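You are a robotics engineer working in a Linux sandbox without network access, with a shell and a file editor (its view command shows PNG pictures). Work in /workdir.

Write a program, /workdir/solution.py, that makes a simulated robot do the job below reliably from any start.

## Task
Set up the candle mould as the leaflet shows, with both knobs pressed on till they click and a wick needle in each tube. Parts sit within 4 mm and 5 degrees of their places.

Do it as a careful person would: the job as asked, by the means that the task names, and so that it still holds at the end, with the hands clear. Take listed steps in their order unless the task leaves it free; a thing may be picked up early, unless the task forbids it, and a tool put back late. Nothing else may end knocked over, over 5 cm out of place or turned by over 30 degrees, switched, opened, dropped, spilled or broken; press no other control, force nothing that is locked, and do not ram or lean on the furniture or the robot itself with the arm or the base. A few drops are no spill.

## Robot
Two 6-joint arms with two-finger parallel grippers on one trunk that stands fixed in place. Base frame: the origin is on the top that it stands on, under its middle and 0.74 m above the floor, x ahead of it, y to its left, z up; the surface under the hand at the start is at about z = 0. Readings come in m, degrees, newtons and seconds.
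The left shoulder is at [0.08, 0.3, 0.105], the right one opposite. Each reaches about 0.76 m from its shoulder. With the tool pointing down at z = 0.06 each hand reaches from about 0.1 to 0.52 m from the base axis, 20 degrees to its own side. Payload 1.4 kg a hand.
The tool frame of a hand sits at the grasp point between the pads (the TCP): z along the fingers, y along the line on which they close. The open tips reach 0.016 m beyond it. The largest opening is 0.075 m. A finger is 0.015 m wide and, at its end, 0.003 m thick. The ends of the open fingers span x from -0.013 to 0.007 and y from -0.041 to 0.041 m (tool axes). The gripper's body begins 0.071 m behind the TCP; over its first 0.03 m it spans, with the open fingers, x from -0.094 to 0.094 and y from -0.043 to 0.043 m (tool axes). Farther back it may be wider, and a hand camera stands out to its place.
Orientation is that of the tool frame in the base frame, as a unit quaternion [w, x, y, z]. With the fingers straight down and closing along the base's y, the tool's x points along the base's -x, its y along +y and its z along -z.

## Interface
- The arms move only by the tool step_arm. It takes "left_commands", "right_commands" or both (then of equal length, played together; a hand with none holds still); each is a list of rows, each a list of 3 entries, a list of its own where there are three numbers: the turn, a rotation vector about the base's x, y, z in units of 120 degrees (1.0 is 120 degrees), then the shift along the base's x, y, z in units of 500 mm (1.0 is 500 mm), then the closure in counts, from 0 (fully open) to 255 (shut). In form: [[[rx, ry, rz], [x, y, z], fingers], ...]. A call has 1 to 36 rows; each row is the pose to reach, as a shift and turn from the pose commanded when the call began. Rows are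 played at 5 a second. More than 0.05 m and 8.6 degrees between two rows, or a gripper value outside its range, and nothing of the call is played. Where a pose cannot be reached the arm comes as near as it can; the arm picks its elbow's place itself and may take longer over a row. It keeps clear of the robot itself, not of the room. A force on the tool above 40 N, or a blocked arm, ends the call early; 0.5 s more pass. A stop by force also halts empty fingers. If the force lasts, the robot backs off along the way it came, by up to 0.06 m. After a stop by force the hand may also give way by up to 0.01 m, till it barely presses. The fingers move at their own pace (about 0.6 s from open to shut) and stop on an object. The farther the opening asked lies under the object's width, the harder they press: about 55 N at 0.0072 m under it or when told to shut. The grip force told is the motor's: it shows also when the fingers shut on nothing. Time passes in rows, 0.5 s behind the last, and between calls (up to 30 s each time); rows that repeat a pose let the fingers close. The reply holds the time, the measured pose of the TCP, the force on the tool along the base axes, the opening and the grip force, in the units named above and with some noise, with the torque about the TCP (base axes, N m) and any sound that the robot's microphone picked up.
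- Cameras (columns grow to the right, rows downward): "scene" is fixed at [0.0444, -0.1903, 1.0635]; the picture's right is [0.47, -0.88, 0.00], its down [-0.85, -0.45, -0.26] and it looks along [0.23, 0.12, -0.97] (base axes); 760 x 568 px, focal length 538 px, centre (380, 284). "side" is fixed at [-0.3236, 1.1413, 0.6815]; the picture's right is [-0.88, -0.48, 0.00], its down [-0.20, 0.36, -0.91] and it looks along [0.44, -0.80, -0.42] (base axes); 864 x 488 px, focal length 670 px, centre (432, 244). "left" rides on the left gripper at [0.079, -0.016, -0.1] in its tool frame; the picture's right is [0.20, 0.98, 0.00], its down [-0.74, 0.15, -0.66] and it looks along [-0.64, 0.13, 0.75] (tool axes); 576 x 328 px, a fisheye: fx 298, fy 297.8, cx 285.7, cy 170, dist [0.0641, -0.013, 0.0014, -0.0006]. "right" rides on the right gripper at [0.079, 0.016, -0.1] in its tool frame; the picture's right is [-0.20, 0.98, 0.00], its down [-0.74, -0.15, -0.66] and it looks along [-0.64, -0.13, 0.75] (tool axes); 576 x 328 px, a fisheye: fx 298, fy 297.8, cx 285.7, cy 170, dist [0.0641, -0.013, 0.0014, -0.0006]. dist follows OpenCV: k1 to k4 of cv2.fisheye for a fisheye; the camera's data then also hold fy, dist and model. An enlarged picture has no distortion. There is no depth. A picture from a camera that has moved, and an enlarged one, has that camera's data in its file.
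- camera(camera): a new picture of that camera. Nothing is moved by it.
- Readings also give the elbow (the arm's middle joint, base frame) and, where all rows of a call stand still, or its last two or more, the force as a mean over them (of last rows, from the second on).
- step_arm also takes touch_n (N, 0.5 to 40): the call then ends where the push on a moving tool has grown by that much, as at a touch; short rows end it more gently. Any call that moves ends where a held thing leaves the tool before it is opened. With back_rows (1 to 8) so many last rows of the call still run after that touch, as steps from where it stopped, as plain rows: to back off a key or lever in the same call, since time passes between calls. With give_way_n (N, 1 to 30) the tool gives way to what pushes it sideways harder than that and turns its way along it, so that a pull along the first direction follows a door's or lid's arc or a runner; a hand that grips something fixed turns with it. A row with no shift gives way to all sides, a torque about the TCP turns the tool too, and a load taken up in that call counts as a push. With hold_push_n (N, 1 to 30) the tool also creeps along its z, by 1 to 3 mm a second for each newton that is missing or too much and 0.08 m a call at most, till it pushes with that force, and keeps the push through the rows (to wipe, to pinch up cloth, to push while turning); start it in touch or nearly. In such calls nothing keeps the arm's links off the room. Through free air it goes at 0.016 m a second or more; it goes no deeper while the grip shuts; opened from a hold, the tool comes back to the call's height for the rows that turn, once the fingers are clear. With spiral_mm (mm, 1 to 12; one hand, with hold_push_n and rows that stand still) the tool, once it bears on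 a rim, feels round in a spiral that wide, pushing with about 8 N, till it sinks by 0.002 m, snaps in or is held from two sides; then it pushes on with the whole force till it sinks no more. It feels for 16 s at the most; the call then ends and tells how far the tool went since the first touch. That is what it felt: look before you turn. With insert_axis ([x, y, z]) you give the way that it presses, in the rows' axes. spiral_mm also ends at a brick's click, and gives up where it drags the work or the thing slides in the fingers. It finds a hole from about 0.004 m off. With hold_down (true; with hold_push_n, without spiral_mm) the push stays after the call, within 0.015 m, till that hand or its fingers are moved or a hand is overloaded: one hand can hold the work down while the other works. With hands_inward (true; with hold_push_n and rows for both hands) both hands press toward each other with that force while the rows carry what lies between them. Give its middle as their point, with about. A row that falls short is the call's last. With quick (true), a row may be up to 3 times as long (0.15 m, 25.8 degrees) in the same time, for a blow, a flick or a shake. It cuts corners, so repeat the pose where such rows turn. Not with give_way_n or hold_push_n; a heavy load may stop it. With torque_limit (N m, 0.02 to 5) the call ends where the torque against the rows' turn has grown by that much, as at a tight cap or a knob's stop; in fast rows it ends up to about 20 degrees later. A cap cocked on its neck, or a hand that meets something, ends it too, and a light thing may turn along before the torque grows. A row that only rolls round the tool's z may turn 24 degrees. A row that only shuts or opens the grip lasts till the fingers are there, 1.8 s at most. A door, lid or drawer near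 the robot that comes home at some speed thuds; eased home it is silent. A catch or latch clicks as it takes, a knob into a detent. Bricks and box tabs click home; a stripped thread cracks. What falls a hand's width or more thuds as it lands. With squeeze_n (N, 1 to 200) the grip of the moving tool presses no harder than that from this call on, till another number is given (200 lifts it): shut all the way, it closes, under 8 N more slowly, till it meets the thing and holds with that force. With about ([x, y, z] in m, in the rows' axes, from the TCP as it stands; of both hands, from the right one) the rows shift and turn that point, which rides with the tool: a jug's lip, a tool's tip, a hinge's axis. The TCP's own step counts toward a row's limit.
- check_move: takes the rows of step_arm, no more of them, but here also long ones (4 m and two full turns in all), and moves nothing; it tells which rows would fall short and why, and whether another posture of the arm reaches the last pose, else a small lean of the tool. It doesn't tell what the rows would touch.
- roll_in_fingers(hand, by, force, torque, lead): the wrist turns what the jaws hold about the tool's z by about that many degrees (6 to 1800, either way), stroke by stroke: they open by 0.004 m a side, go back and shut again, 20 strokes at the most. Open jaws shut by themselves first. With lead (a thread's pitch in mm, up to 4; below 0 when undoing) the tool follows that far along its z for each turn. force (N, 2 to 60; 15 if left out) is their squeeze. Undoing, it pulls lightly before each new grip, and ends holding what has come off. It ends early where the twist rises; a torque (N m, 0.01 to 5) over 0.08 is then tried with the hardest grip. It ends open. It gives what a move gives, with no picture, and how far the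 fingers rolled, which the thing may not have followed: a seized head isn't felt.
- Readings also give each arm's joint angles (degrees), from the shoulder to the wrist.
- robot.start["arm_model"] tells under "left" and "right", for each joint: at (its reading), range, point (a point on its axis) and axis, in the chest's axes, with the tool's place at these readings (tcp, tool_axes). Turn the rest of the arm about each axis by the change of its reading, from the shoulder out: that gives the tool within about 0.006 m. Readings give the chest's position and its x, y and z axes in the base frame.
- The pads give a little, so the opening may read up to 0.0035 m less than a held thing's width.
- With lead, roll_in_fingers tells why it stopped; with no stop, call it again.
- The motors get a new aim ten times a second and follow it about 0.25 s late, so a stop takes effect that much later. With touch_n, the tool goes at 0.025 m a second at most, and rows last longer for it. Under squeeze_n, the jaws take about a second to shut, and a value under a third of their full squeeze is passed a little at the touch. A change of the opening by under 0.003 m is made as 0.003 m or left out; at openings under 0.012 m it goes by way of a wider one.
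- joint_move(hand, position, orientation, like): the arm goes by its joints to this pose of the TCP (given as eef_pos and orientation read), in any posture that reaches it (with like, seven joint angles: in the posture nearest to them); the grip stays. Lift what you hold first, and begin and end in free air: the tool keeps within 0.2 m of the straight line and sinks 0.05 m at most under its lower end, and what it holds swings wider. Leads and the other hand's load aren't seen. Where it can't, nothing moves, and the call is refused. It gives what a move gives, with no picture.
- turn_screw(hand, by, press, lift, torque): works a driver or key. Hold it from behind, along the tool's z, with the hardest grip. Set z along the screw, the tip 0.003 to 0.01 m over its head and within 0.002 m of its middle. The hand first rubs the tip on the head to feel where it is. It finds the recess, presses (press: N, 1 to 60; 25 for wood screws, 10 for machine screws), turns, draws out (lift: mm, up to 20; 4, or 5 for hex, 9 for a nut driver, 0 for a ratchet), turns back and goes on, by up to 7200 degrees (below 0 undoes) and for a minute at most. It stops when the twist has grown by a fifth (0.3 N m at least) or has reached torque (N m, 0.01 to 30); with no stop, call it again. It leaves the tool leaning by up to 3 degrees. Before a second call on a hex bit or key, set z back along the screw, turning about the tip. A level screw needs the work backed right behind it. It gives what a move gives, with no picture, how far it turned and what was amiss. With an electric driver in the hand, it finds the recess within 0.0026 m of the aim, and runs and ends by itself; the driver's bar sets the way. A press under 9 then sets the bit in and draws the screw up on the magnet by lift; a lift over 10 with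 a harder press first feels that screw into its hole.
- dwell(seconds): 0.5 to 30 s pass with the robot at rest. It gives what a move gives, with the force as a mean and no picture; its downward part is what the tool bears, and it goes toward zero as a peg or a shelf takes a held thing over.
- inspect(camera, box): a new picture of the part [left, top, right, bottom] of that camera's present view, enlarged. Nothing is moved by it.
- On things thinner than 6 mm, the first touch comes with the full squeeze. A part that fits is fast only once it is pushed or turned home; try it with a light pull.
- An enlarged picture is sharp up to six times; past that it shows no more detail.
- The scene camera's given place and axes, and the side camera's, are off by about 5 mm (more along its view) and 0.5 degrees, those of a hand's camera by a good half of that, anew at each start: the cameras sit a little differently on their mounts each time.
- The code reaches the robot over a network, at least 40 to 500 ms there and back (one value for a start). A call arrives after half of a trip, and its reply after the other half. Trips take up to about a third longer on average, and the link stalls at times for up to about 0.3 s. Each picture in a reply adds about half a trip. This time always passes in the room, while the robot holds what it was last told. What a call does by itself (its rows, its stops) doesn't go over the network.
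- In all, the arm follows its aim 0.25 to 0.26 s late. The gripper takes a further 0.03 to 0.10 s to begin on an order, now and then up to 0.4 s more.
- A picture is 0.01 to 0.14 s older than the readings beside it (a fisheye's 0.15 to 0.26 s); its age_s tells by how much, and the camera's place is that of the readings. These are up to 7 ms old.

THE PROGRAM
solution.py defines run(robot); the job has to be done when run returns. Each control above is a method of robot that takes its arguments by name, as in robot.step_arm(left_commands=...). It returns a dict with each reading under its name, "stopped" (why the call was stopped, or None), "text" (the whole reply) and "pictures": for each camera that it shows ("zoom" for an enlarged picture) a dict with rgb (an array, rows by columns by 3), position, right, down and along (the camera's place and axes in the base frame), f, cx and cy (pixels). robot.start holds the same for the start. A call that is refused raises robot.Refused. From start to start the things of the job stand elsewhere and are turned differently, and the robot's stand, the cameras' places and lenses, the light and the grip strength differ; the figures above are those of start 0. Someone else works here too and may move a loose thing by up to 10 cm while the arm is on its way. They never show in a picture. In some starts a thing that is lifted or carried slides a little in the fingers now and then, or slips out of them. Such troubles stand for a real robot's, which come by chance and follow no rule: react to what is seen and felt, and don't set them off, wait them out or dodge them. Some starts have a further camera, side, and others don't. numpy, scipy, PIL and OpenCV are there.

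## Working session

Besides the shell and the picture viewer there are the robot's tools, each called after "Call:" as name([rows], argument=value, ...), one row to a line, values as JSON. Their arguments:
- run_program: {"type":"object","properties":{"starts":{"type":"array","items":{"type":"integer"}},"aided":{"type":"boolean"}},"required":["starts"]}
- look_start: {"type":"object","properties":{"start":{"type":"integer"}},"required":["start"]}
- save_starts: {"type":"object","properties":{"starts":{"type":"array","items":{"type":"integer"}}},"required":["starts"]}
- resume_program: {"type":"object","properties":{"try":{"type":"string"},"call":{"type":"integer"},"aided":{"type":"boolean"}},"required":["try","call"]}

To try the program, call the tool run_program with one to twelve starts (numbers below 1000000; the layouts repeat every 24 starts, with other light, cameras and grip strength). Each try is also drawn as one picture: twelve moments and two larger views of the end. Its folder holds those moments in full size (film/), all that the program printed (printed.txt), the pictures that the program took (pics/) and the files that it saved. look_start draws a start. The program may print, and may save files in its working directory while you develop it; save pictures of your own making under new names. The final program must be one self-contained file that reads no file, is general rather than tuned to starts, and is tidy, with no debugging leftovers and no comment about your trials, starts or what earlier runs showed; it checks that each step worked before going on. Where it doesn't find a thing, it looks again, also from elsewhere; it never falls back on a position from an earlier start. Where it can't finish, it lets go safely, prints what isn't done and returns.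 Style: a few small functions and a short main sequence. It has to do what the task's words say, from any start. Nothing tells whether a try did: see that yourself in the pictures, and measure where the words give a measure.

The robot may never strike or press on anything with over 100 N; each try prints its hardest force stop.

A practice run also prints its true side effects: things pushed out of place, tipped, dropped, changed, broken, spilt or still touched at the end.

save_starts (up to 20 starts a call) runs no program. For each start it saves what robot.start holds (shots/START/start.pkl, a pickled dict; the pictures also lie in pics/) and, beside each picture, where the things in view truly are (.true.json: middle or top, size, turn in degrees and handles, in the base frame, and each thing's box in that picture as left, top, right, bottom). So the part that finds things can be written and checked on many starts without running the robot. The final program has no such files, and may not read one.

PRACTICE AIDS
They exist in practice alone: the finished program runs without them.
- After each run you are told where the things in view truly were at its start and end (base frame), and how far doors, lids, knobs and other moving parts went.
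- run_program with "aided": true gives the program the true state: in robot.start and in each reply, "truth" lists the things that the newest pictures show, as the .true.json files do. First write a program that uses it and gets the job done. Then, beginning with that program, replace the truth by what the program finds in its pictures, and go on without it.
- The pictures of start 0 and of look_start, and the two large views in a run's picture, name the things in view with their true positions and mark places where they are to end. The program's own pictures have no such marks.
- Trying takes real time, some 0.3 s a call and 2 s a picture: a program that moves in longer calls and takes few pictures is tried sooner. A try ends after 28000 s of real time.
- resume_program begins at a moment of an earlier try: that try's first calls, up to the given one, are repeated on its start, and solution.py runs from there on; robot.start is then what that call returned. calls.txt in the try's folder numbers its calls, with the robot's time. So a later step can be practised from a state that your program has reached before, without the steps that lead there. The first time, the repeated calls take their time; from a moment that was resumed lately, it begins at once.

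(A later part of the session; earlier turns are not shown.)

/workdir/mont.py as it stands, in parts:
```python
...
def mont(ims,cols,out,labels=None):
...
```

Call:
run_program(starts=[1048,1072,1047,1071,1037,1041])

```text
start 1048: the program ran to its end; ended at 1472 s after 1071 calls; force stops 0; side effects: none; picture: runs/041_start1048/film.png
truly, at the start (base frame, m): rack plate middle [0.174, -0.031, 0.006], turned 103.0 degrees; slim mould tube middle [0.308, 0.392, 0.067], turned -90.0 degrees; blue wick needle middle [0.346, -0.13, 0.062], turned -90.0 degrees; slim mould tube middle [0.308, 0.328, 0.067], turned -90.0 degrees; blue wick needle middle [0.346, -0.194, 0.062], turned -90.0 degrees; thick mould tube middle [0.215, 0.304, 0.016], turned 118.0 degrees; red wick needle middle [0.374, 0.19, 0.02], turned 31.0 degrees; thick mould tube middle [0.462, 0.341, 0.015], turned -147.0 degrees; red wick needle middle [0.386, 0.041, 0.019], turned 71.0 degrees; black knob middle [0.271, -0.197, 0.015], turned -63.0 degrees; black knob middle [0.529, -0.065, 0.015], turned 51.0 degrees; candle mould leaflet middle [0.614, 0.194, 0.133], turned -83.0 degrees
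truly, at the end (base frame, m): rack plate middle [0.331, 0.101, 0.081], turned 90.0 degrees; slim mould tube middle [0.33, 0.031, 0.069], turned 116.0 degrees; blue wick needle middle [0.33, 0.169, 0.097], turned -101.0 degrees; slim mould tube middle [0.33, 0.168, 0.069], turned 167.0 degrees; blue wick needle middle [0.33, 0.031, 0.097], turned -73.0 degrees; thick mould tube middle [0.33, 0.076, 0.069], turned 87.0 degrees; red wick needle middle [0.33, 0.075, 0.097], turned 115.0 degrees; thick mould tube middle [0.33, 0.124, 0.069], turned -47.0 degrees; red wick needle middle [0.329, 0.124, 0.097], turned 125.0 degrees; black knob middle [0.33, 0.208, 0.102], turned -9.0 degrees; black knob middle [0.33, -0.008, 0.102], turned 92.0 degrees
the knob is not where it was
the slim tube did not go down
the red needle does not come free
the red needle does not lie as planned
the red needle is not where it was
the red needle does not lie as planned
the red needle is not where it was
The candle mould is set up.

start 1072: the program ran to its end; ended at 1155 s after 904 calls; force stops 0; side effects: none; picture: runs/041_start1072/film.png
truly, at the start (base frame, m): rack plate middle [0.174, -0.031, 0.006], turned 103.0 degrees; slim mould tube middle [0.308, 0.392, 0.067], turned -90.0 degrees; blue wick needle middle [0.346, -0.13, 0.062], turned -90.0 degrees; slim mould tube middle [0.308, 0.328, 0.067], turned -90.0 degrees; blue wick needle middle [0.346, -0.194, 0.062], turned -90.0 degrees; thick mould tube middle [0.215, 0.304, 0.016], turned 118.0 degrees; red wick needle middle [0.374, 0.19, 0.02], turned 31.0 degrees; thick mould tube middle [0.462, 0.341, 0.015], turned -147.0 degrees; red wick needle middle [0.386, 0.041, 0.019],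 turned 71.0 degrees; black knob middle [0.271, -0.197, 0.015], turned -63.0 degrees; black knob middle [0.529, -0.065, 0.015], turned 51.0 degrees; candle mould leaflet middle [0.614, 0.194, 0.133], turned -83.0 degrees
truly, at the end (base frame, m): rack plate middle [0.331, 0.1, 0.081], turned 90.0 degrees; slim mould tube middle [0.33, 0.169, 0.069], turned 144.0 degrees; blue wick needle middle [0.33, 0.169, 0.097], turned -148.0 degrees; slim mould tube middle [0.33, 0.03, 0.069], turned -138.0 degrees; blue wick needle middle [0.33, 0.03, 0.097], turned -62.0 degrees; thick mould tube middle [0.33, 0.076, 0.069], turned 94.0 degrees; red wick needle middle [0.331, 0.076, 0.097], turned 85.0 degrees; thick mould tube middle [0.33, 0.124, 0.069], turned -56.0 degrees; red wick needle middle [0.33, 0.124, 0.097], turned 29.0 degrees; black knob middle [0.33, 0.208, 0.102], turned -18.0 degrees; black knob middle [0.33, -0.008, 0.102], turned 56.0 degrees
the red needle does not come free
the red needle is not where it was
The candle mould is set up.

start 1047: the program ran to its end; ended at 2288 s after 1160 calls; force stops 0; side effects: none; picture: runs/041_start1047/film.png
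truly, at the start (base frame, m): rack plate middle [0.152, 0.23, 0.006], turned 93.0 degrees; slim mould tube middle [0.308, 0.342, 0.067], turned -90.0 degrees; blue wick needle middle [0.346, -0.18, 0.062], turned -90.0 degrees; slim mould tube middle [0.308, 0.278, 0.067], turned -90.0 degrees; blue wick needle middle [0.346, -0.244, 0.062], turned -90.0 degrees; thick mould tube middle [0.454, 0.436, 0.016], turned -140.0 degrees; red wick needle middle [0.598, -0.274, 0.011], turned -96.0 degrees; thick mould tube middle [0.31, 0.41, 0.016], turned -102.0 degrees; red wick needle middle [0.228, -0.268, 0.011], turned 24.0 degrees; black knob middle [0.475, -0.281, 0.015], turned -71.0 degrees; black knob middle [0.229, -0.119, 0.015], turned 140.0 degrees; candle mould leaflet middle [0.613, 0.081, 0.133], turned -102.0 degrees
truly, at the end (base frame, m): rack plate middle [0.331, 0.049, 0.081], turned 90.0 degrees; slim mould tube middle [0.33, 0.119, 0.069], turned 150.0 degrees; blue wick needle middle [0.346, -0.18, 0.062], turned -90.0 degrees; slim mould tube middle [0.33, -0.019, 0.069], turned -124.0 degrees; blue wick needle middle [0.346, -0.244, 0.062], turned -90.0 degrees; thick mould tube middle [0.33, 0.074, 0.069], turned 167.0 degrees; red wick needle middle [0.346, -0.012, 0.121], turned -139.0 degrees; thick mould tube middle [0.331, 0.025, 0.069], turned -109.0 degrees; red wick needle middle [0.329, 0.074, 0.097], turned 98.0 degrees; black knob middle [0.33, -0.058, 0.102], turned 8.0 degrees; black knob middle [0.33, 0.158, 0.102], turned 128.0 degrees
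the thick tube is not where it was
the red needle did not go down
the red needle is held up
the red needle cannot be set down as it is held
the red needle cannot be set down as it is held
the red needle cannot be set down as it is held
the red needle is not where it was
the red needle is not where it was
no red needle is found
the red needle is not where it was
no red needle is found
the red needle is not where it was
no red needle is found
no red needle is found
no red needle is found
Not in place: red needle, blue needle, blue needle

start 1071: the program ran to its end; ended at 945 s after 760 calls; force stops 0; side effects: none; picture: runs/041_start1071/film.png
truly, at the start (base frame, m): rack plate middle [0.152, 0.23, 0.006], turned 93.0 degrees; slim mould tube middle [0.308, 0.342, 0.067], turned -90.0 degrees; blue wick needle middle [0.346, -0.18, 0.062], turned -90.0 degrees; slim mould tube middle [0.308, 0.278, 0.067], turned -90.0 degrees; blue wick needle middle [0.346, -0.244, 0.062], turned -90.0 degrees; thick mould tube middle [0.454, 0.436, 0.016], turned -140.0 degrees; red wick needle middle [0.598, -0.274, 0.011], turned -96.0 degrees; thick mould tube middle [0.31, 0.41, 0.016], turned -102.0 degrees; red wick needle middle [0.228, -0.268, 0.011], turned 24.0 degrees; black knob middle [0.475, -0.281, 0.015], turned -71.0 degrees; black knob middle [0.229, -0.119, 0.015], turned 140.0 degrees; candle mould leaflet middle [0.613, 0.081, 0.133], turned -102.0 degrees
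truly, at the end (base frame, m): rack plate middle [0.33, 0.049, 0.081], turned 90.0 degrees; slim mould tube middle [0.33, -0.019, 0.069], turned 166.0 degrees; blue wick needle middle [0.33, 0.119, 0.097], turned -105.0 degrees; slim mould tube middle [0.329, 0.119, 0.069], turned -165.0 degrees; blue wick needle middle [0.33, -0.02, 0.097], turned 4.0 degrees; thick mould tube middle [0.33, 0.026, 0.069], turned -144.0 degrees; red wick needle middle [0.33, 0.025, 0.097], turned 67.0 degrees; thick mould tube middle [0.33, 0.074, 0.069], turned 4.0 degrees; red wick needle middle [0.33, 0.073, 0.097], turned -180.0 degrees; black knob middle [0.33, -0.058, 0.102], turned -85.0 degrees; black knob middle [0.33, 0.158, 0.102], turned -127.0 degrees
the knob is not where it was
The candle mould is set up.

start 1037: the program ran to its end; ended at 1278 s after 939 calls; force stops 0; side effects: none; picture: runs/041_start1037/film.png
truly, at the start (base frame, m): rack plate middle [0.175, 0.156, 0.013], turned 94.0 degrees; slim mould tube middle [0.308, 0.392, 0.067], turned -90.0 degrees; blue wick needle middle [0.346, -0.13, 0.062], turned -90.0 degrees; slim mould tube middle [0.308, 0.328, 0.067], turned -90.0 degrees; blue wick needle middle [0.346, -0.194, 0.062], turned -90.0 degrees; thick mould tube middle [0.27, 0.137, 0.025], turned -28.0 degrees; red wick needle middle [0.274, -0.301, 0.011], turned 102.0 degrees; thick mould tube middle [0.404, 0.275, 0.015], turned -82.0 degrees; red wick needle middle [0.426, -0.013, 0.011], turned -166.0 degrees; black knob middle [0.394, 0.179, 0.015], turned 126.0 degrees; black knob middle [0.167, -0.056, 0.015], turned 101.0 degrees; candle mould leaflet middle [0.618, 0.087, 0.133], turned -87.0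 degrees
truly, at the end (base frame, m): rack plate middle [0.331, 0.101, 0.081], turned -90.0 degrees; slim mould tube middle [0.33, 0.031, 0.069], turned 119.0 degrees; blue wick needle middle [0.33, 0.169, 0.097], turned -77.0 degrees; slim mould tube middle [0.33, 0.168, 0.069], turned -165.0 degrees; blue wick needle middle [0.329, 0.031, 0.097], turned -111.0 degrees; thick mould tube middle [0.33, 0.124, 0.069], turned -117.0 degrees; red wick needle middle [0.329, 0.124, 0.097], turned 110.0 degrees; thick mould tube middle [0.33, 0.076, 0.069], turned -171.0 degrees; red wick needle middle [0.329, 0.076, 0.097], turned 93.0 degrees; black knob middle [0.33, 0.208, 0.102], turned 171.0 degrees; black knob middle [0.33, -0.008, 0.102], turned 155.0 degrees
the knob is not where it was
the thick tube does not lie as planned
the thick tube is not seen where it was put
the red needle is not seen where it was put
The candle mould is set up.

start 1041: the program ran to its end; ended at 987 s after 760 calls; force stops 0; side effects: none; picture: runs/041_start1041/film.png
truly, at the start (base frame, m): rack plate middle [0.169, -0.006, 0.006], turned -116.0 degrees; slim mould tube middle [0.308, 0.192, 0.067], turned -90.0 degrees; blue wick needle middle [0.346, -0.33, 0.062], turned -90.0 degrees; slim mould tube middle [0.308, 0.128, 0.067], turned -90.0 degrees; blue wick needle middle [0.346, -0.394, 0.062], turned -90.0 degrees; thick mould tube middle [0.383, 0.067, 0.016], turned 101.0 degrees; red wick needle middle [0.413, -0.211, 0.015], turned 71.0 degrees; thick mould tube middle [0.47, 0.193, 0.015], turned 140.0 degrees; red wick needle middle [0.231, -0.363, 0.011], turned -100.0 degrees; black knob middle [0.522, -0.407, 0.015], turned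 155.0 degrees; black knob middle [0.134, -0.172, 0.015], turned 5.0 degrees
truly, at the end (base frame, m): rack plate middle [0.331, -0.1, 0.081], turned -90.0 degrees; slim mould tube middle [0.33, -0.169, 0.069], turned -81.0 degrees; blue wick needle middle [0.33, -0.031, 0.097], turned -80.0 degrees; slim mould tube middle [0.33, -0.031, 0.069], turned 171.0 degrees; blue wick needle middle [0.33, -0.169, 0.097], turned -124.0 degrees; thick mould tube middle [0.33, -0.124, 0.069], turned 93.0 degrees; red wick needle middle [0.329, -0.076, 0.097], turned 105.0 degrees; thick mould tube middle [0.33, -0.076, 0.069], turned 147.0 degrees; red wick needle middle [0.33, -0.123, 0.097], turned 65.0 degrees; black knob middle [0.33, 0.008, 0.102], turned -166.0 degrees; black knob middle [0.33, -0.208, 0.102], turned -50.0 degrees
The candle mould is set up.
```

View /workdir/runs/041_start1047/film.png

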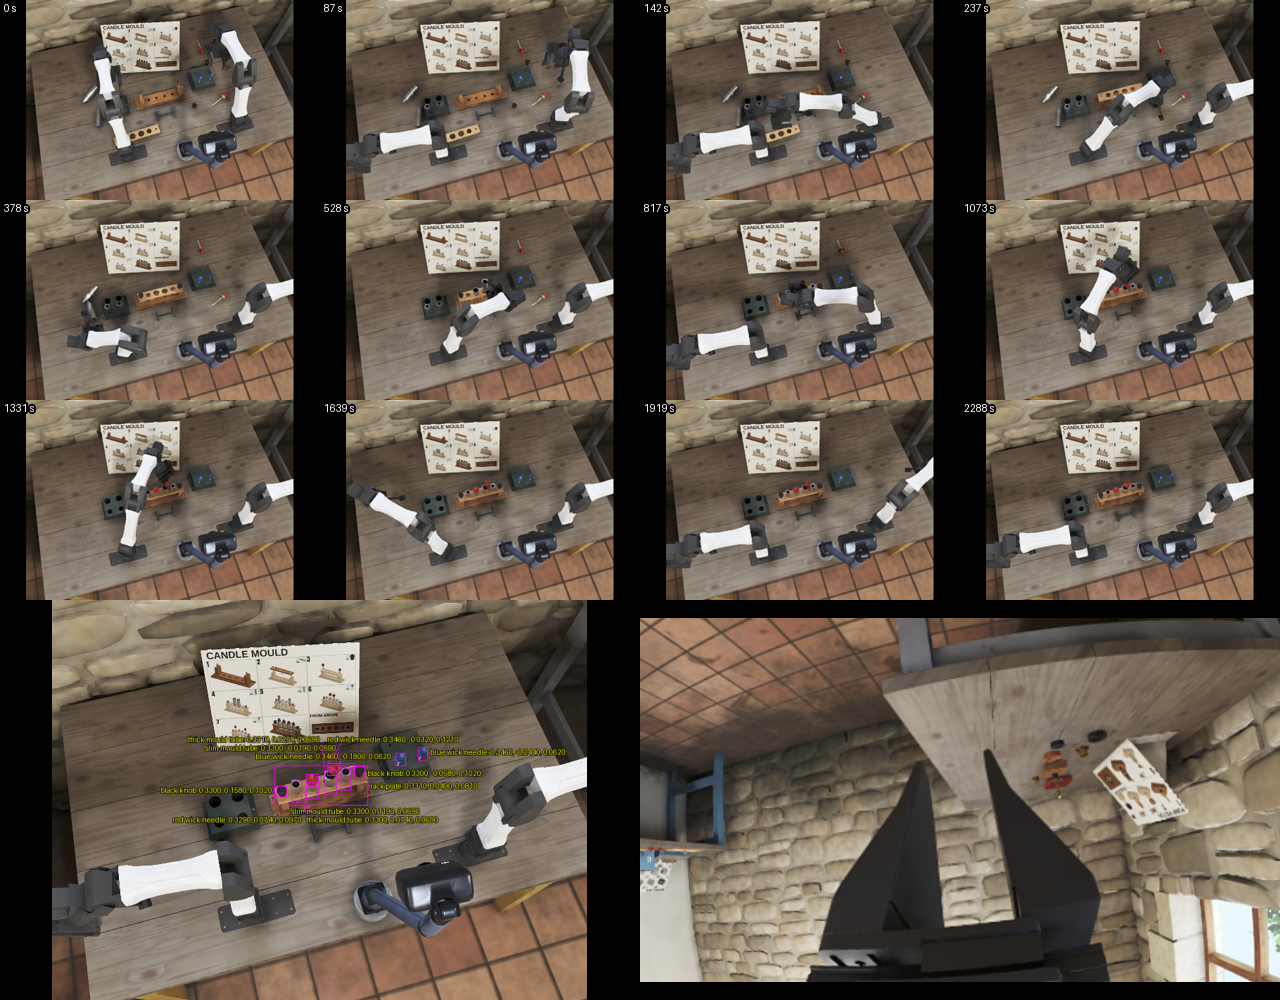

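```bash
cd /workdir; cat mk.sh; cat hooks.py; cat ed.py; ls src; head -5 runs/041_start1047/calls.txt | cut -c1-300; ls runs/041_start1047/pics | wc -l; ls runs/041_start1047/pics | head -8
```

```text
#!/bin/bash
cd /workdir; cat src/[a-z]_*.py > solution.py; [ "$1" = final ] || cat hooks.py >> solution.py; python -c "import ast;ast.parse(open('solution.py').read())" && wc -l solution.py


# ======================= development hooks
import time as _time, traceback as _tb, os as _os
from PIL import Image as _Image
np.set_printoptions(precision=1, suppress=True, linewidth=220)
_S = dict(n=0, truth={}, world=None, t0=_time.time(), depth=0, last=None)
_KIND = {'rack plate': 'plate', 'black knob': 'knob', 'thick mould tube': 'thick tube', 'slim mould tube': 'slim tube', 'red wick needle': 'red needle', 'blue wick needle': 'blue needle'}
_LOG = open('log.txt', 'w')
def _log(*a): print('  ' * _S['depth'] + ' '.join(str(x) for x in a), file=_LOG, flush=True)
class _Robot:
    def __init__(s, r): s.r = r; s.start = r.start; s.Refused = r.Refused; s.calls = 0
    def __getattr__(s, k):
        def f(**kw):
            o = getattr(s.r, k)(**kw); s.calls += 1
            if o.get('truth'): _watch(o['truth']); _S['last'] = o['truth']
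            if _S.get('tape') is not None: _S['tape'].append(_packed(o))
            extra = [l for l in o['text'].split('\n') if any(w in l for w in ('reach', 'sound', 'heard', 'click', 'thud', 'spiral', 'push'))]
            if 'hold_push_n' in kw: _log(o['text'], list(o))
            if o.get('stopped') or extra: _log('!! call', s.calls, k, o.get('stopped'), extra)
            return o
        return f
def _packed(o):
    return dict(o, pictures={k: dict(p, rgb=cv2.imencode('.png', p['rgb'])[1]) for k, p in o.get('pictures', {}).items()})
def _watch(T):
    w = _S['world']; busy = {p.name for p in w.parts if p.hand} if w else set()
    for t in T:
        key = t.get('id', t['name']); c = np.array(t['centre']) * 1000; olds = _S['truth'].setdefault(t['name'], [])
        if olds and _KIND.get(t['name']) not in busy and min(length(c - o) for o in olds) > 1.9 and len(olds) >= (2 if t['name'] in _KIND and 'plate' not in t['name'] else 1):
            _log('** new place', t['name'], c, 'tilt', t.get('tilt'), 'nearest old %.0f' % min(length(c - o) for o in olds))
        if not olds or min(length(c - o) for o in olds) > 1.9: olds.append(c)
def _state(w):
    return dict(mean=w.belief.mean, spread=w.belief.spread, origin=w.origin, leaflet=[t.frame for t in w.leaflet], shift=_S.get('shift'),
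                tried=[w.slots.index(s) for s in w.tried if s in w.slots], misses=[(t.name, t.frame) for t in w.misses],
                arms=[{k: getattr(a, k) for k in ('joints', 'lead', 'drag', 'opening', 'gap', 'aim', 'failures')} for a in w.arms],
                parts=[dict({k: getattr(p, k, None) for k in ('known', 'rest', 'room', 'pivot')}, slot=p.slot and w.slots.index(p.slot), hand=p.hand and w.arms.index(p.hand)) for p in w.parts])
def _taped(name):
    f = getattr(World, name)
    def g(w, *a):
        import pickle
        d = dict(name=name, state=_state(w), n=_S['n'] + 1, args=[('part', w.parts.index(x)) if isinstance(x, Part) else ('arm', w.arms.index(x)) if isinstance(x, Arm) else ('', x) for x in a])
        _S['tape'] = []
        try: return f(w, *a)
        finally: pickle.dump(dict(d, tape=_S['tape']), open('d%03d.pkl' % d['n'], 'wb')); _S['tape'] = None
    setattr(World, name, g)
for _n in ('confirm', 'check_load', 'scene_picture', 'glance'): _taped(_n)
def _true_err(part):
    T = _S['last']
    if not T or 'shift' not in _S: return ''
    m = apply(_S['shift'], part.thing().middle); c = [t for t in T if _KIND.get(t['name']) == part.name]
    if not c: return ''
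    t = min(c, key=lambda t: length(np.array(t['centre']) * 1000 - m))
    return 'err %s true %s yaw %s tilt %s' % (m - np.array(t['centre']) * 1000, apply(inverse(_S['shift'] @ _S['world'].origin), np.array(t['centre']) * 1000), t['yaw'], t['tilt'])
def _say(a):
    if isinstance(a, Part): return a.name + str(apply(inverse(_S['world'].origin), a.thing().middle).round()) if a.known else a.name
    if isinstance(a, Arm): return a.name
    if isinstance(a, Thing): return 'to' + str(apply(inverse(_S['world'].origin), a.middle).round())
    if isinstance(a, Move): return 'move(%s cost %.1f lean %.0f at %s)' % (a.arm.name, a.cost, np.degrees(np.arctan2(-a.grip[:2, 2].sum(), -a.grip[2, 2])), a.grip[:3, 3]) + _say(a.target)
    if isinstance(a, (str, int, float)): return '%.4g' % a if isinstance(a, float) else str(a)
    return ''
def _trace(name, owner=None):
    f = getattr(owner, name) if owner else globals()[name]
    def g(*a, **k):
        _log('>', name, *[_say(x) for x in a], 'call', _S['robot'].calls, 't%.0f' % (_time.time() - _S['t0'])); _S['depth'] += 1
        try:
            r = f(*a, **k)
            if isinstance(r, Move): _log('=', _say(r))
            elif r is not None and name in ('press', 'slide_down'): _log('=', r, 'z %.1f' % a[0].tool()[2, 3])
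            return r
        except Trouble as e: _log('TROUBLE', e); raise
        finally: _S['depth'] -= 1
    setattr(owner, name, g) if owner else globals().__setitem__(name, g)
for _n in TRACE if 'TRACE' in globals() else ('calibrate', 'take', 'put', 'move_home', 'move_aside', 'detour', 'line_up', 'lower', 'slide_down', 'let_go', 'press', 'release', 'look_round', 'search_by_hand', 'spot_aside', 'carry'):
    if _n in globals(): _trace(_n)
_trace('survey', World)
_Fit = Fit
class Fit(_Fit):
    def __init__(s, *a, **k): _Fit.__init__(s, *a, **k); _S['fit'] = s
def _draw(view, fit):
    im = view.__dict__.setdefault('_im', view.rgb.copy())
    if '_n' not in view.__dict__: _S['n'] += 1; view._n = _S['n']
    if hasattr(fit, 'found') and len(fit.found) == len(fit.edges.points):
        for p, ok in zip(fit.edges.view.project(fit.edges.points), fit.found):
            cv2.circle(im, tuple(np.round(p * 16).astype(int).tolist()), 13, (0, 255, 0) if ok else (255, 0, 255), -1, cv2.LINE_AA, 4)
    _Image.fromarray(im).save('v%03d.jpg' % view._n, quality=88)
    return view._n
def _seen(name):
    f = getattr(World, name)
    def g(w, *a, **k):
        view = next(x for x in a if isinstance(x, View)); part = a[0] if isinstance(a[0], Part) else None
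        before = [x.tool() for x in w.arms]; p0 = part.frame() if part else None
        r = f(w, *a, **k); fit = _S['fit']; n = _draw(view, fit)
        d = max((twist_between(b, x.tool()) for b, x in zip(before, w.arms)), key=length)
        if part: d = twist_between(p0 @ pose(part.model.middle), part.frame() @ pose(part.model.middle))
        _log('v%d' % n, name[4:], part.name if part else '', 'ok' if r else 'FAIL', 'q%.2f' % fit.quality, 'len%.0f' % fit.seen, 'moved', d[:3], np.degrees(d[3:]), _true_err(part) if part else '')
        return r
    setattr(World, name, g)
for _n in ('see_fixtures', 'see_part', 'see_fingers'): _seen(_n)
_ff = World.find_fixtures
def _find_fixtures(w, view, *a, **k):
    if view.size[0] > 1000 and 'base' in _BLIND: return
    _ff(w, view, *a, **k); _log('base', w.origin[:3, 3] if w.fixtures else None); _S['world'] = w; T = _S['robot'].start.get('truth')
    if T and w.fixtures:
        sl = np.mean([t['centre'] for t in _S['last'] if t['name'].startswith('slim')], 0) * 1000
        _S['shift'] = shift(sl[0] + 21, sl[1] - 260, 0) @ inverse(w.origin)
World.find_fixtures = _find_fixtures
_glide = Arm.glide
def _g(a, goal, *x, **k):
    s = twist_between(a.tool(), goal); r = _glide(a, goal, *x, **k); d = twist_between(goal, a.tool())
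    _log('glide' if r else 'glide held', s[:3], 'off', d[:3], np.degrees(d[3:]), 'F', a.force, 'gap %.1f' % a.gap, 'lead %.1f' % abs(a.lead).max(), 'call', _S['robot'].calls); return r
Arm.glide = _g
_settle = Arm.settle
def _s(a, goal, within, tries, *x):
    c = _S['robot'].calls; m = a.miss(goal, *x); _settle(a, goal, within, tries, *x)
    _log('settle %.1f -> %.1f in %d' % (m, a.miss(goal, *x), _S['robot'].calls - c))
Arm.settle = _s
_cmd = Arm.command
def _c(a, aims, **k):
    r = _cmd(a, aims, **k)
    if _tb.extract_stack()[-2].name not in ('follow', 'press'):
        _log('cmd', _tb.extract_stack()[-2].name, 'lag', (links(a.side, a.joints)[6] - links(a.side, a.aim)[6])[:3, 3], 'z %.1f' % a.tool()[2, 3], 'F', a.force, 'gap %.1f' % a.gap, 'call', _S['robot'].calls)
    return r
Arm.command = _c
_run = run
def run(robot):
    _S['robot'] = _Robot(robot)
    try: _run(_S['robot'])
    except Exception: _log(_tb.format_exc()); print(_tb.format_exc()[-400:])
    _log('end t%.0f' % (_time.time() - _S['t0']))
_rv = World.review
def _r(w, view):
    k = [p for p in w.parts if p.known]; r = _rv(w, view)
    if [p for p in k if not p.known]: _log('lost', [p.name for p in k if not p.known])
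    if r and w.leaflet: _log('leaflet gone')
    return r
World.review = _r
_BLIND = open('/workdir/blind.txt').read().split(',') if _os.path.exists('/workdir/blind.txt') else []
_seek = World.seek
def _sk(w, part, search, cameras):
    if not (search.view.size[0] > 1000 and part.name in _BLIND): _seek(w, part, search, cameras)
World.seek = _sk
_trace('glance', World)
if _os.path.exists('/workdir/resume.txt'):
    def prepare(w):
        import pickle
        S = pickle.load(open(open('/workdir/resume.txt').read().strip(), 'rb'))['state']; _S['world'] = w
        if S.get('shift') is not None: _S['shift'] = S['shift']
        w.belief.mean, w.belief.spread, w.origin = S['mean'], S['spread'], S['origin']
        w.fixtures = [Thing(k, w.origin) for k in FIXTURES]; w.slots = [Thing(k, w.origin @ shift(0, y, z)) for k, y, z in STEPS]
        w.leaflet = [Thing('leaflet', f) for f in S['leaflet']]; w.tried = [w.slots[k] for k in S['tried']]; w.misses = [Thing(*m) for m in S['misses']]
        for a, s in zip(w.arms, S['arms']): a.__dict__.update(s)
        for p, s in zip(w.parts, S['parts']):
            p.__dict__.update(s); p.slot = None if s['slot'] is None else w.slots[s['slot']]; p.hand = None if s['hand'] is None else w.arms[s['hand']]
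        w.robot.start = w.robot.camera(camera='scene')
        look_round(w)
def sub(p,a,b):
    s=open(p).read();assert a in s,(p,a);open(p,'w').write(s.replace(a,b))
def cut(p,a,b,new):
    s=open(p).read();i=s.index(a);j=s.index(b,i) if b else len(s);open(p,'w').write(s[:i]+new+s[j:])
G,V,K,S,A,W,P,T,J=['/workdir/src/'+n+'.py' for n in 'a_geometry b_vision c_kinematics d_search e_arm f_world g_plan h_travel i_job'.split()]
H='/workdir/hooks.py'
a_geometry.py
b_vision.py
c_kinematics.py
d_search.py
e_arm.py
f_world.py
g_plan.py
h_travel.py
i_job.py
1 5.3 s step_arm
2 10.6 s step_arm
3 10.8 s inspect
4 11.0 s inspect
5 11.3 s inspect
454
000_left.json
000_left.png
000_right.json
000_right.png
000_scene.json
000_scene.png
000_side.json
000_side.png
```

```bash
cd /workdir && cat mont.py; awk '$2>690 && $2<1000' runs/041_start1047/calls.txt | grep -n inspect | awk '{printf "%s(%s) ", $1, $2}'; echo; ls runs/041_start1047/pics | grep png | tr '\n' ' ' | cut -c1-4000
```

```text
import sys,pickle,numpy as np,cv2
from PIL import Image
def mont(ims,cols,out,labels=None):
    h=max(i.shape[0] for i in ims);w=max(i.shape[1] for i in ims)
    rows=(len(ims)+cols-1)//cols
    M=np.zeros((rows*h,cols*w,3),np.uint8)
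    for k,i in enumerate(ims):
        i=np.ascontiguousarray(i)
        if labels: cv2.putText(i,str(labels[k]),(5,22),0,0.7,(255,255,0),2)
        M[k//cols*h:k//cols*h+i.shape[0],k%cols*w:k%cols*w+i.shape[1]]=i
    Image.fromarray(M).save(out)
if __name__=='__main__':
    for b in range(0,24,4):
        ims=[pickle.load(open(f'shots/{s}/start.pkl','rb'))['pictures']['scene']['rgb'].copy() for s in range(b,b+4)]
        mont(ims,2,f'pics/m{b}.png',list(range(b,b+4)))
4:475(692.8) 7:478(700.4) 10:481(703.3) 13:484(706.2) 18:489(711.1) 21:492(714.0) 49:520(740.0) 56:527(760.4) 60:531(764.6) 72:543(776.1) 76:547(786.5) 79:550(789.4) 83:554(793.1) 86:557(795.9) 96:567(805.1) 114:585(822.4) 119:590(832.7) 123:594(836.8) 136:607(849.2) 140:611(860.1) 148:619(869.3) 158:629(880.2) 165:636(888.2) 170:641(894.3) 175:646(900.6) 214:685(944.9) 218:689(959.8) 223:694(966.1) 225:696(971.6) 227:698(977.2) 
000_left.png 000_right.png 000_scene.png 000_side.png 005_zoom.png 006_zoom.png 007_zoom.png 008_zoom.png 012_zoom.png 016_zoom.png 021_zoom.png 026_zoom.png 033_zoom.png 037_zoom.png 041_zoom.png 046_zoom.png 058_zoom.png 064_zoom.png 078_zoom.png 082_zoom.png 087_zoom.png 1001_zoom.png 1002_zoom.png 1003_zoom.png 1004_zoom.png 1007_zoom.png 1008_zoom.png 1009_zoom.png 1010_zoom.png 1016_zoom.png 1022_zoom.png 1027_zoom.png 1031_zoom.png 1036_zoom.png 1039_zoom.png 1044_zoom.png 1050_zoom.png 1055_zoom.png 1059_zoom.png 1063_zoom.png 1069_zoom.png 1074_zoom.png 1075_zoom.png 1076_zoom.png 1077_zoom.png 1080_zoom.png 1081_zoom.png 1082_zoom.png 1083_zoom.png 1089_zoom.png 1093_zoom.png 1097_zoom.png 1103_zoom.png 1109_zoom.png 1114_zoom.png 1118_zoom.png 111_zoom.png 1121_zoom.png 1124_zoom.png 1128_zoom.png 1134_zoom.png 1139_zoom.png 1144_zoom.png 1145_zoom.png 1146_zoom.png 1147_zoom.png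 1150_zoom.png 1151_zoom.png 1152_zoom.png 1153_zoom.png 1158_zoom.png 1161_zoom.png 1166_zoom.png 1173_zoom.png 1179_zoom.png 1185_zoom.png 1191_zoom.png 1197_zoom.png 1202_zoom.png 1206_zoom.png 1212_zoom.png 1216_zoom.png 121_zoom.png 125_zoom.png 139_zoom.png 142_zoom.png 150_zoom.png 182_zoom.png 187_zoom.png 199_zoom.png 203_zoom.png 209_zoom.png 240_zoom.png 242_zoom.png 252_zoom.png 253_zoom.png 254_zoom.png 255_zoom.png 261_zoom.png 265_zoom.png 277_zoom.png 281_zoom.png 285_zoom.png 289_zoom.png 294_zoom.png 297_zoom.png 302_zoom.png 332_zoom.png 338_zoom.png 342_zoom.png 357_zoom.png 361_zoom.png 365_zoom.png 369_zoom.png 375_zoom.png 379_zoom.png 384_zoom.png 391_zoom.png 397_zoom.png 429_zoom.png 436_zoom.png 440_zoom.png 452_zoom.png 457_zoom.png 460_zoom.png 465_zoom.png 494_zoom.png 499_zoom.png 503_zoom.png 515_zoom.png 519_zoom.png 522_zoom.png 525_zoom.png 530_zoom.png 533_zoom.png 562_zoom.png 569_zoom.png 573_zoom.png 586_zoom.png 590_zoom.png 593_zoom.png 597_zoom.png 600_zoom.png 610_zoom.png 629_zoom.png 634_zoom.png 638_zoom.png 651_zoom.png 655_zoom.png 664_zoom.png 674_zoom.png 681_zoom.png 686_zoom.png 691_zoom.png 731_zoom.png 736_zoom.png 741_zoom.png 743_zoom.png 745_zoom.png 767_zoom.png 768_zoom.png 769_zoom.png 770_zoom.png 777_zoom.png 779_zoom.png 784_zoom.png 785_zoom.png 786_zoom.png 787_zoom.png 793_zoom.png 795_zoom.png 801_zoom.png 802_zoom.png 803_zoom.png 804_zoom.png 807_zoom.png 808_zoom.png 809_zoom.png 810_zoom.png 817_zoom.png 823_zoom.png 827_zoom.png 832_zoom.png 835_zoom.png 840_zoom.png 845_zoom.png 848_zoom.png 851_zoom.png 855_zoom.png 861_zoom.png 868_zoom.png 875_zoom.png 876_zoom.png 877_zoom.png 878_zoom.png 885_zoom.png 887_zoom.png 897_zoom.png 898_zoom.png 899_zoom.png 900_zoom.png 903_zoom.png 904_zoom.png 905_zoom.png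 906_zoom.png 913_zoom.png 916_zoom.png 922_zoom.png 927_zoom.png 931_zoom.png 934_zoom.png 940_zoom.png 944_zoom.png 949_zoom.png 955_zoom.png 959_zoom.png 965_zoom.png 971_zoom.png 972_zoom.png 973_zoom.png 974_zoom.png 977_zoom.png 978_zoom.png 979_zoom.png 980_zoom.png 988_zoom.png 990_zoom.png 
```

```bash
cd /workdir && cat > mp.py <<'E'
import sys,numpy as np,cv2
from PIL import Image
from mont import mont
run=sys.argv[1];cols=int(sys.argv[2]);w=int(sys.argv[3]);ns=sys.argv[4:]
ims=[]
for n in ns:
    i=np.array(Image.open(f'runs/{run}/pics/{int(n):03d}_zoom.png').convert('RGB'))
    ims.append(cv2.resize(i,(w,int(i.shape[0]*w/i.shape[1])),interpolation=cv2.INTER_AREA))
mont(ims,cols,'pics/mp.png',ns)
E
python mp.py 041_start1047 4 400 629 634 638 651 655 664 674 681 686 691 731 736 741 743 745 777 779 793 795 767
```

```text
(no output)
```

View /workdir/pics/mp.png

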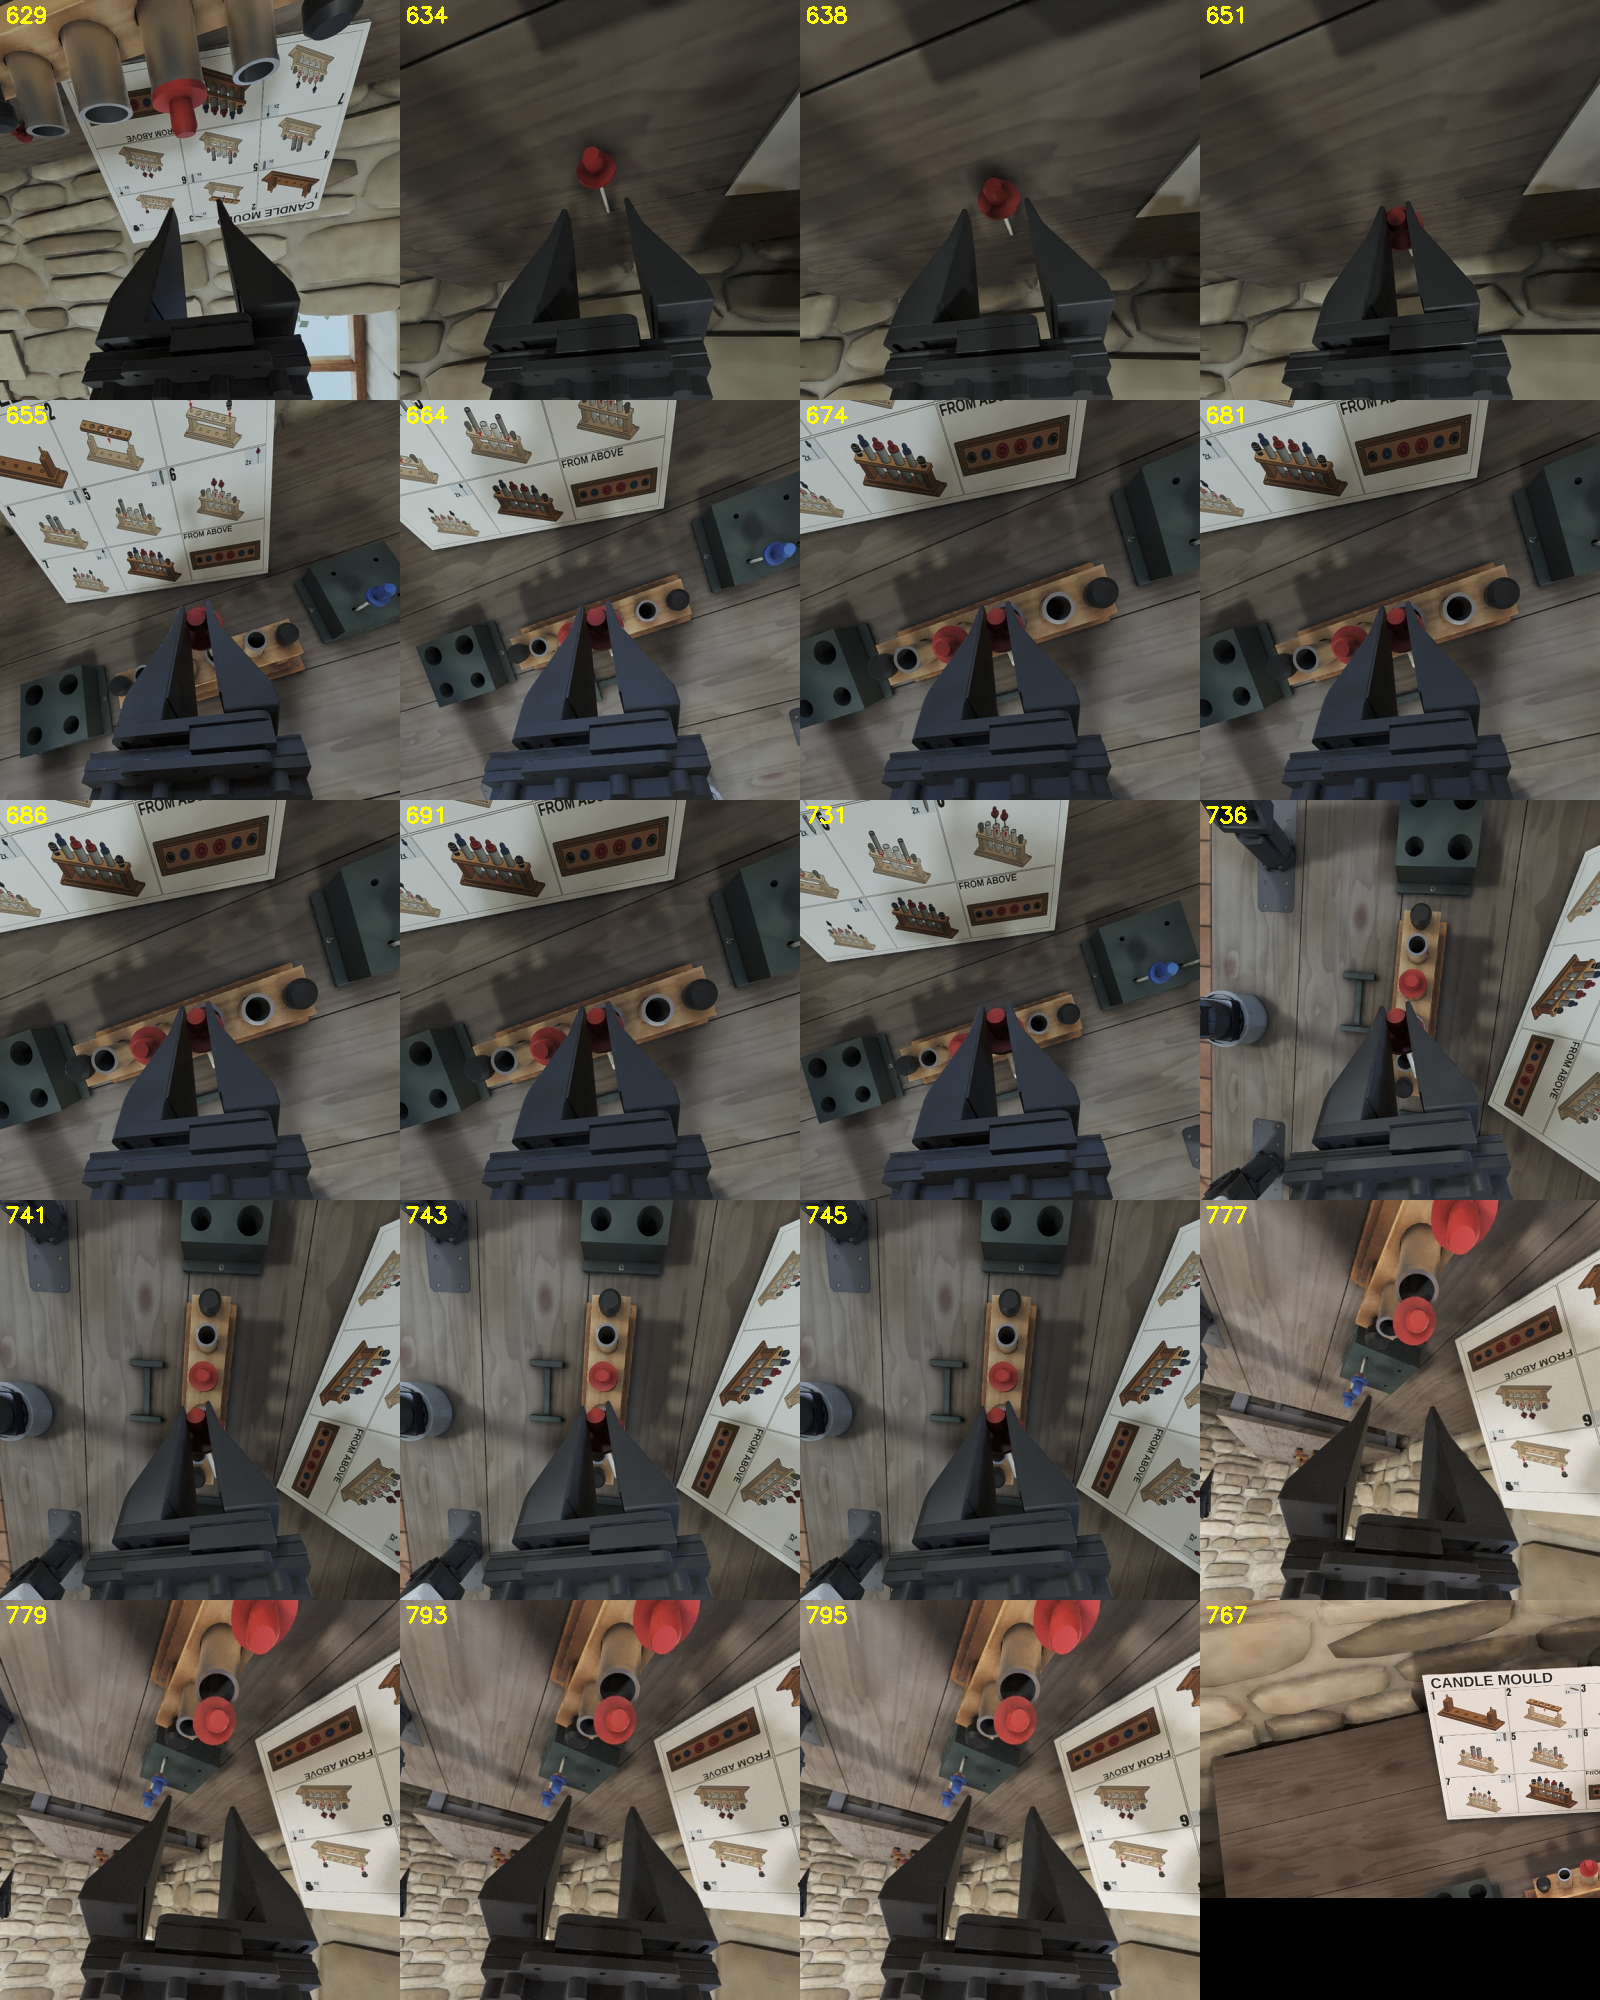

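```bash
cd /workdir && diff -r src src_v7 && ./mk.sh && cat rp.py vw.py
```

```text
1963 solution.py
"""offline replay of dumped looks"""
import glob,pickle,json,numpy as np,cv2
from dev import *
load(globals())
class Fake:
    Refused=ValueError
    def __init__(s,start,tape): s.start=start; s.tape=list(tape)
    def _next(s,**k):
        o=s.tape.pop(0); return dict(o,pictures={k:dict(p,rgb=cv2.imdecode(p['rgb'],1)) for k,p in o['pictures'].items()})
    dwell=inspect=camera=_next
START=pickle.load(open('/workdir/shots/0/start.pkl','rb'))
def restore(path):
    d=pickle.load(open(path,'rb'));S=d['state'];w=World(Fake(START,d['tape']))
    n=len(S['mean']);w.belief.mean[:n]=S['mean'];w.belief.spread[:n,:n]=S['spread']
    if S['origin'] is not None:
        w.origin=S['origin'];w.fixtures=[Thing(k,w.origin) for k in FIXTURES];w.slots=[Thing(k,w.origin@shift(0,y,z)) for k,y,z in STEPS]
    w.leaflet=[Thing('leaflet',f) for f in S['leaflet']];w.tried=[w.slots[k] for k in S['tried']];w.misses=[Thing(*m) for m in S['misses']]
    for a,s in zip(w.arms,S['arms']): a.__dict__.update(s)
    for p,s in zip(w.parts,S['parts']):
        p.__dict__.update(s);p.slot=None if s['slot'] is None else w.slots[s['slot']];p.hand=None if s['hand'] is None else w.arms[s['hand']]
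    args=[w.parts[x] if k=='part' else w.arms[x] if k=='arm' else x for k,x in d['args']]
    T={}
    for o in d['tape']:
        for t in o.get('truth') or []: T[(t['name'],tuple(t['centre']))]=t
    true=[t.at(inverse(S['shift'])@shift(-1,0,0)@t.frame) for t in true_things(globals(),list(T.values()))] if S.get('shift') is not None else []
    return d['name'],w,args,true
def dumps(pattern): return sorted(glob.glob('/workdir/runs/%s/d*.pkl'%pattern))
def nearest(true,thing):
    c=[t for t in true if t.name==thing.name]
    return min(c,key=lambda t:length(t.middle-thing.middle)) if c else None
def crop(view,thing,img=None,size=330,pad=1.5):
    p=view.project(thing.outline(view.eye,5)[0]);c=(p.min(0)+p.max(0))/2;h=max(np.ptp(p,axis=0).max()*pad/2,40);k=size/2/h
    return cv2.warpAffine(view.rgb if img is None else img,np.array([[k,0,size/2-k*c[0]],[0,k,size/2-k*c[1]]]),(size,size),flags=cv2.INTER_CUBIC),lambda q:(q-c)*k+size/2
def overlay(view,thing,fit,**k):
    im,m=crop(view,thing,**k)
    if hasattr(fit,'found') and len(fit.found)==len(fit.edges.points):
        for p,ok in zip(m(view.project(fit.edges.points)),fit.found): cv2.circle(im,tuple(np.round(p*16).astype(int).tolist()),14,(0,255,0) if ok else (255,0,255),-1,cv2.LINE_AA,4)
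    return im
import sys,glob,numpy as np
from PIL import Image
from mont import mont
d=glob.glob('/workdir/runs/%s*'%sys.argv[1])[0];n=sys.argv[2:]
mont([np.array(Image.open('%s/v%03d.jpg'%(d,int(k)))) for k in n],min(len(n),3 if len(n)!=4 else 2),'/workdir/pics/v.png',n)
```

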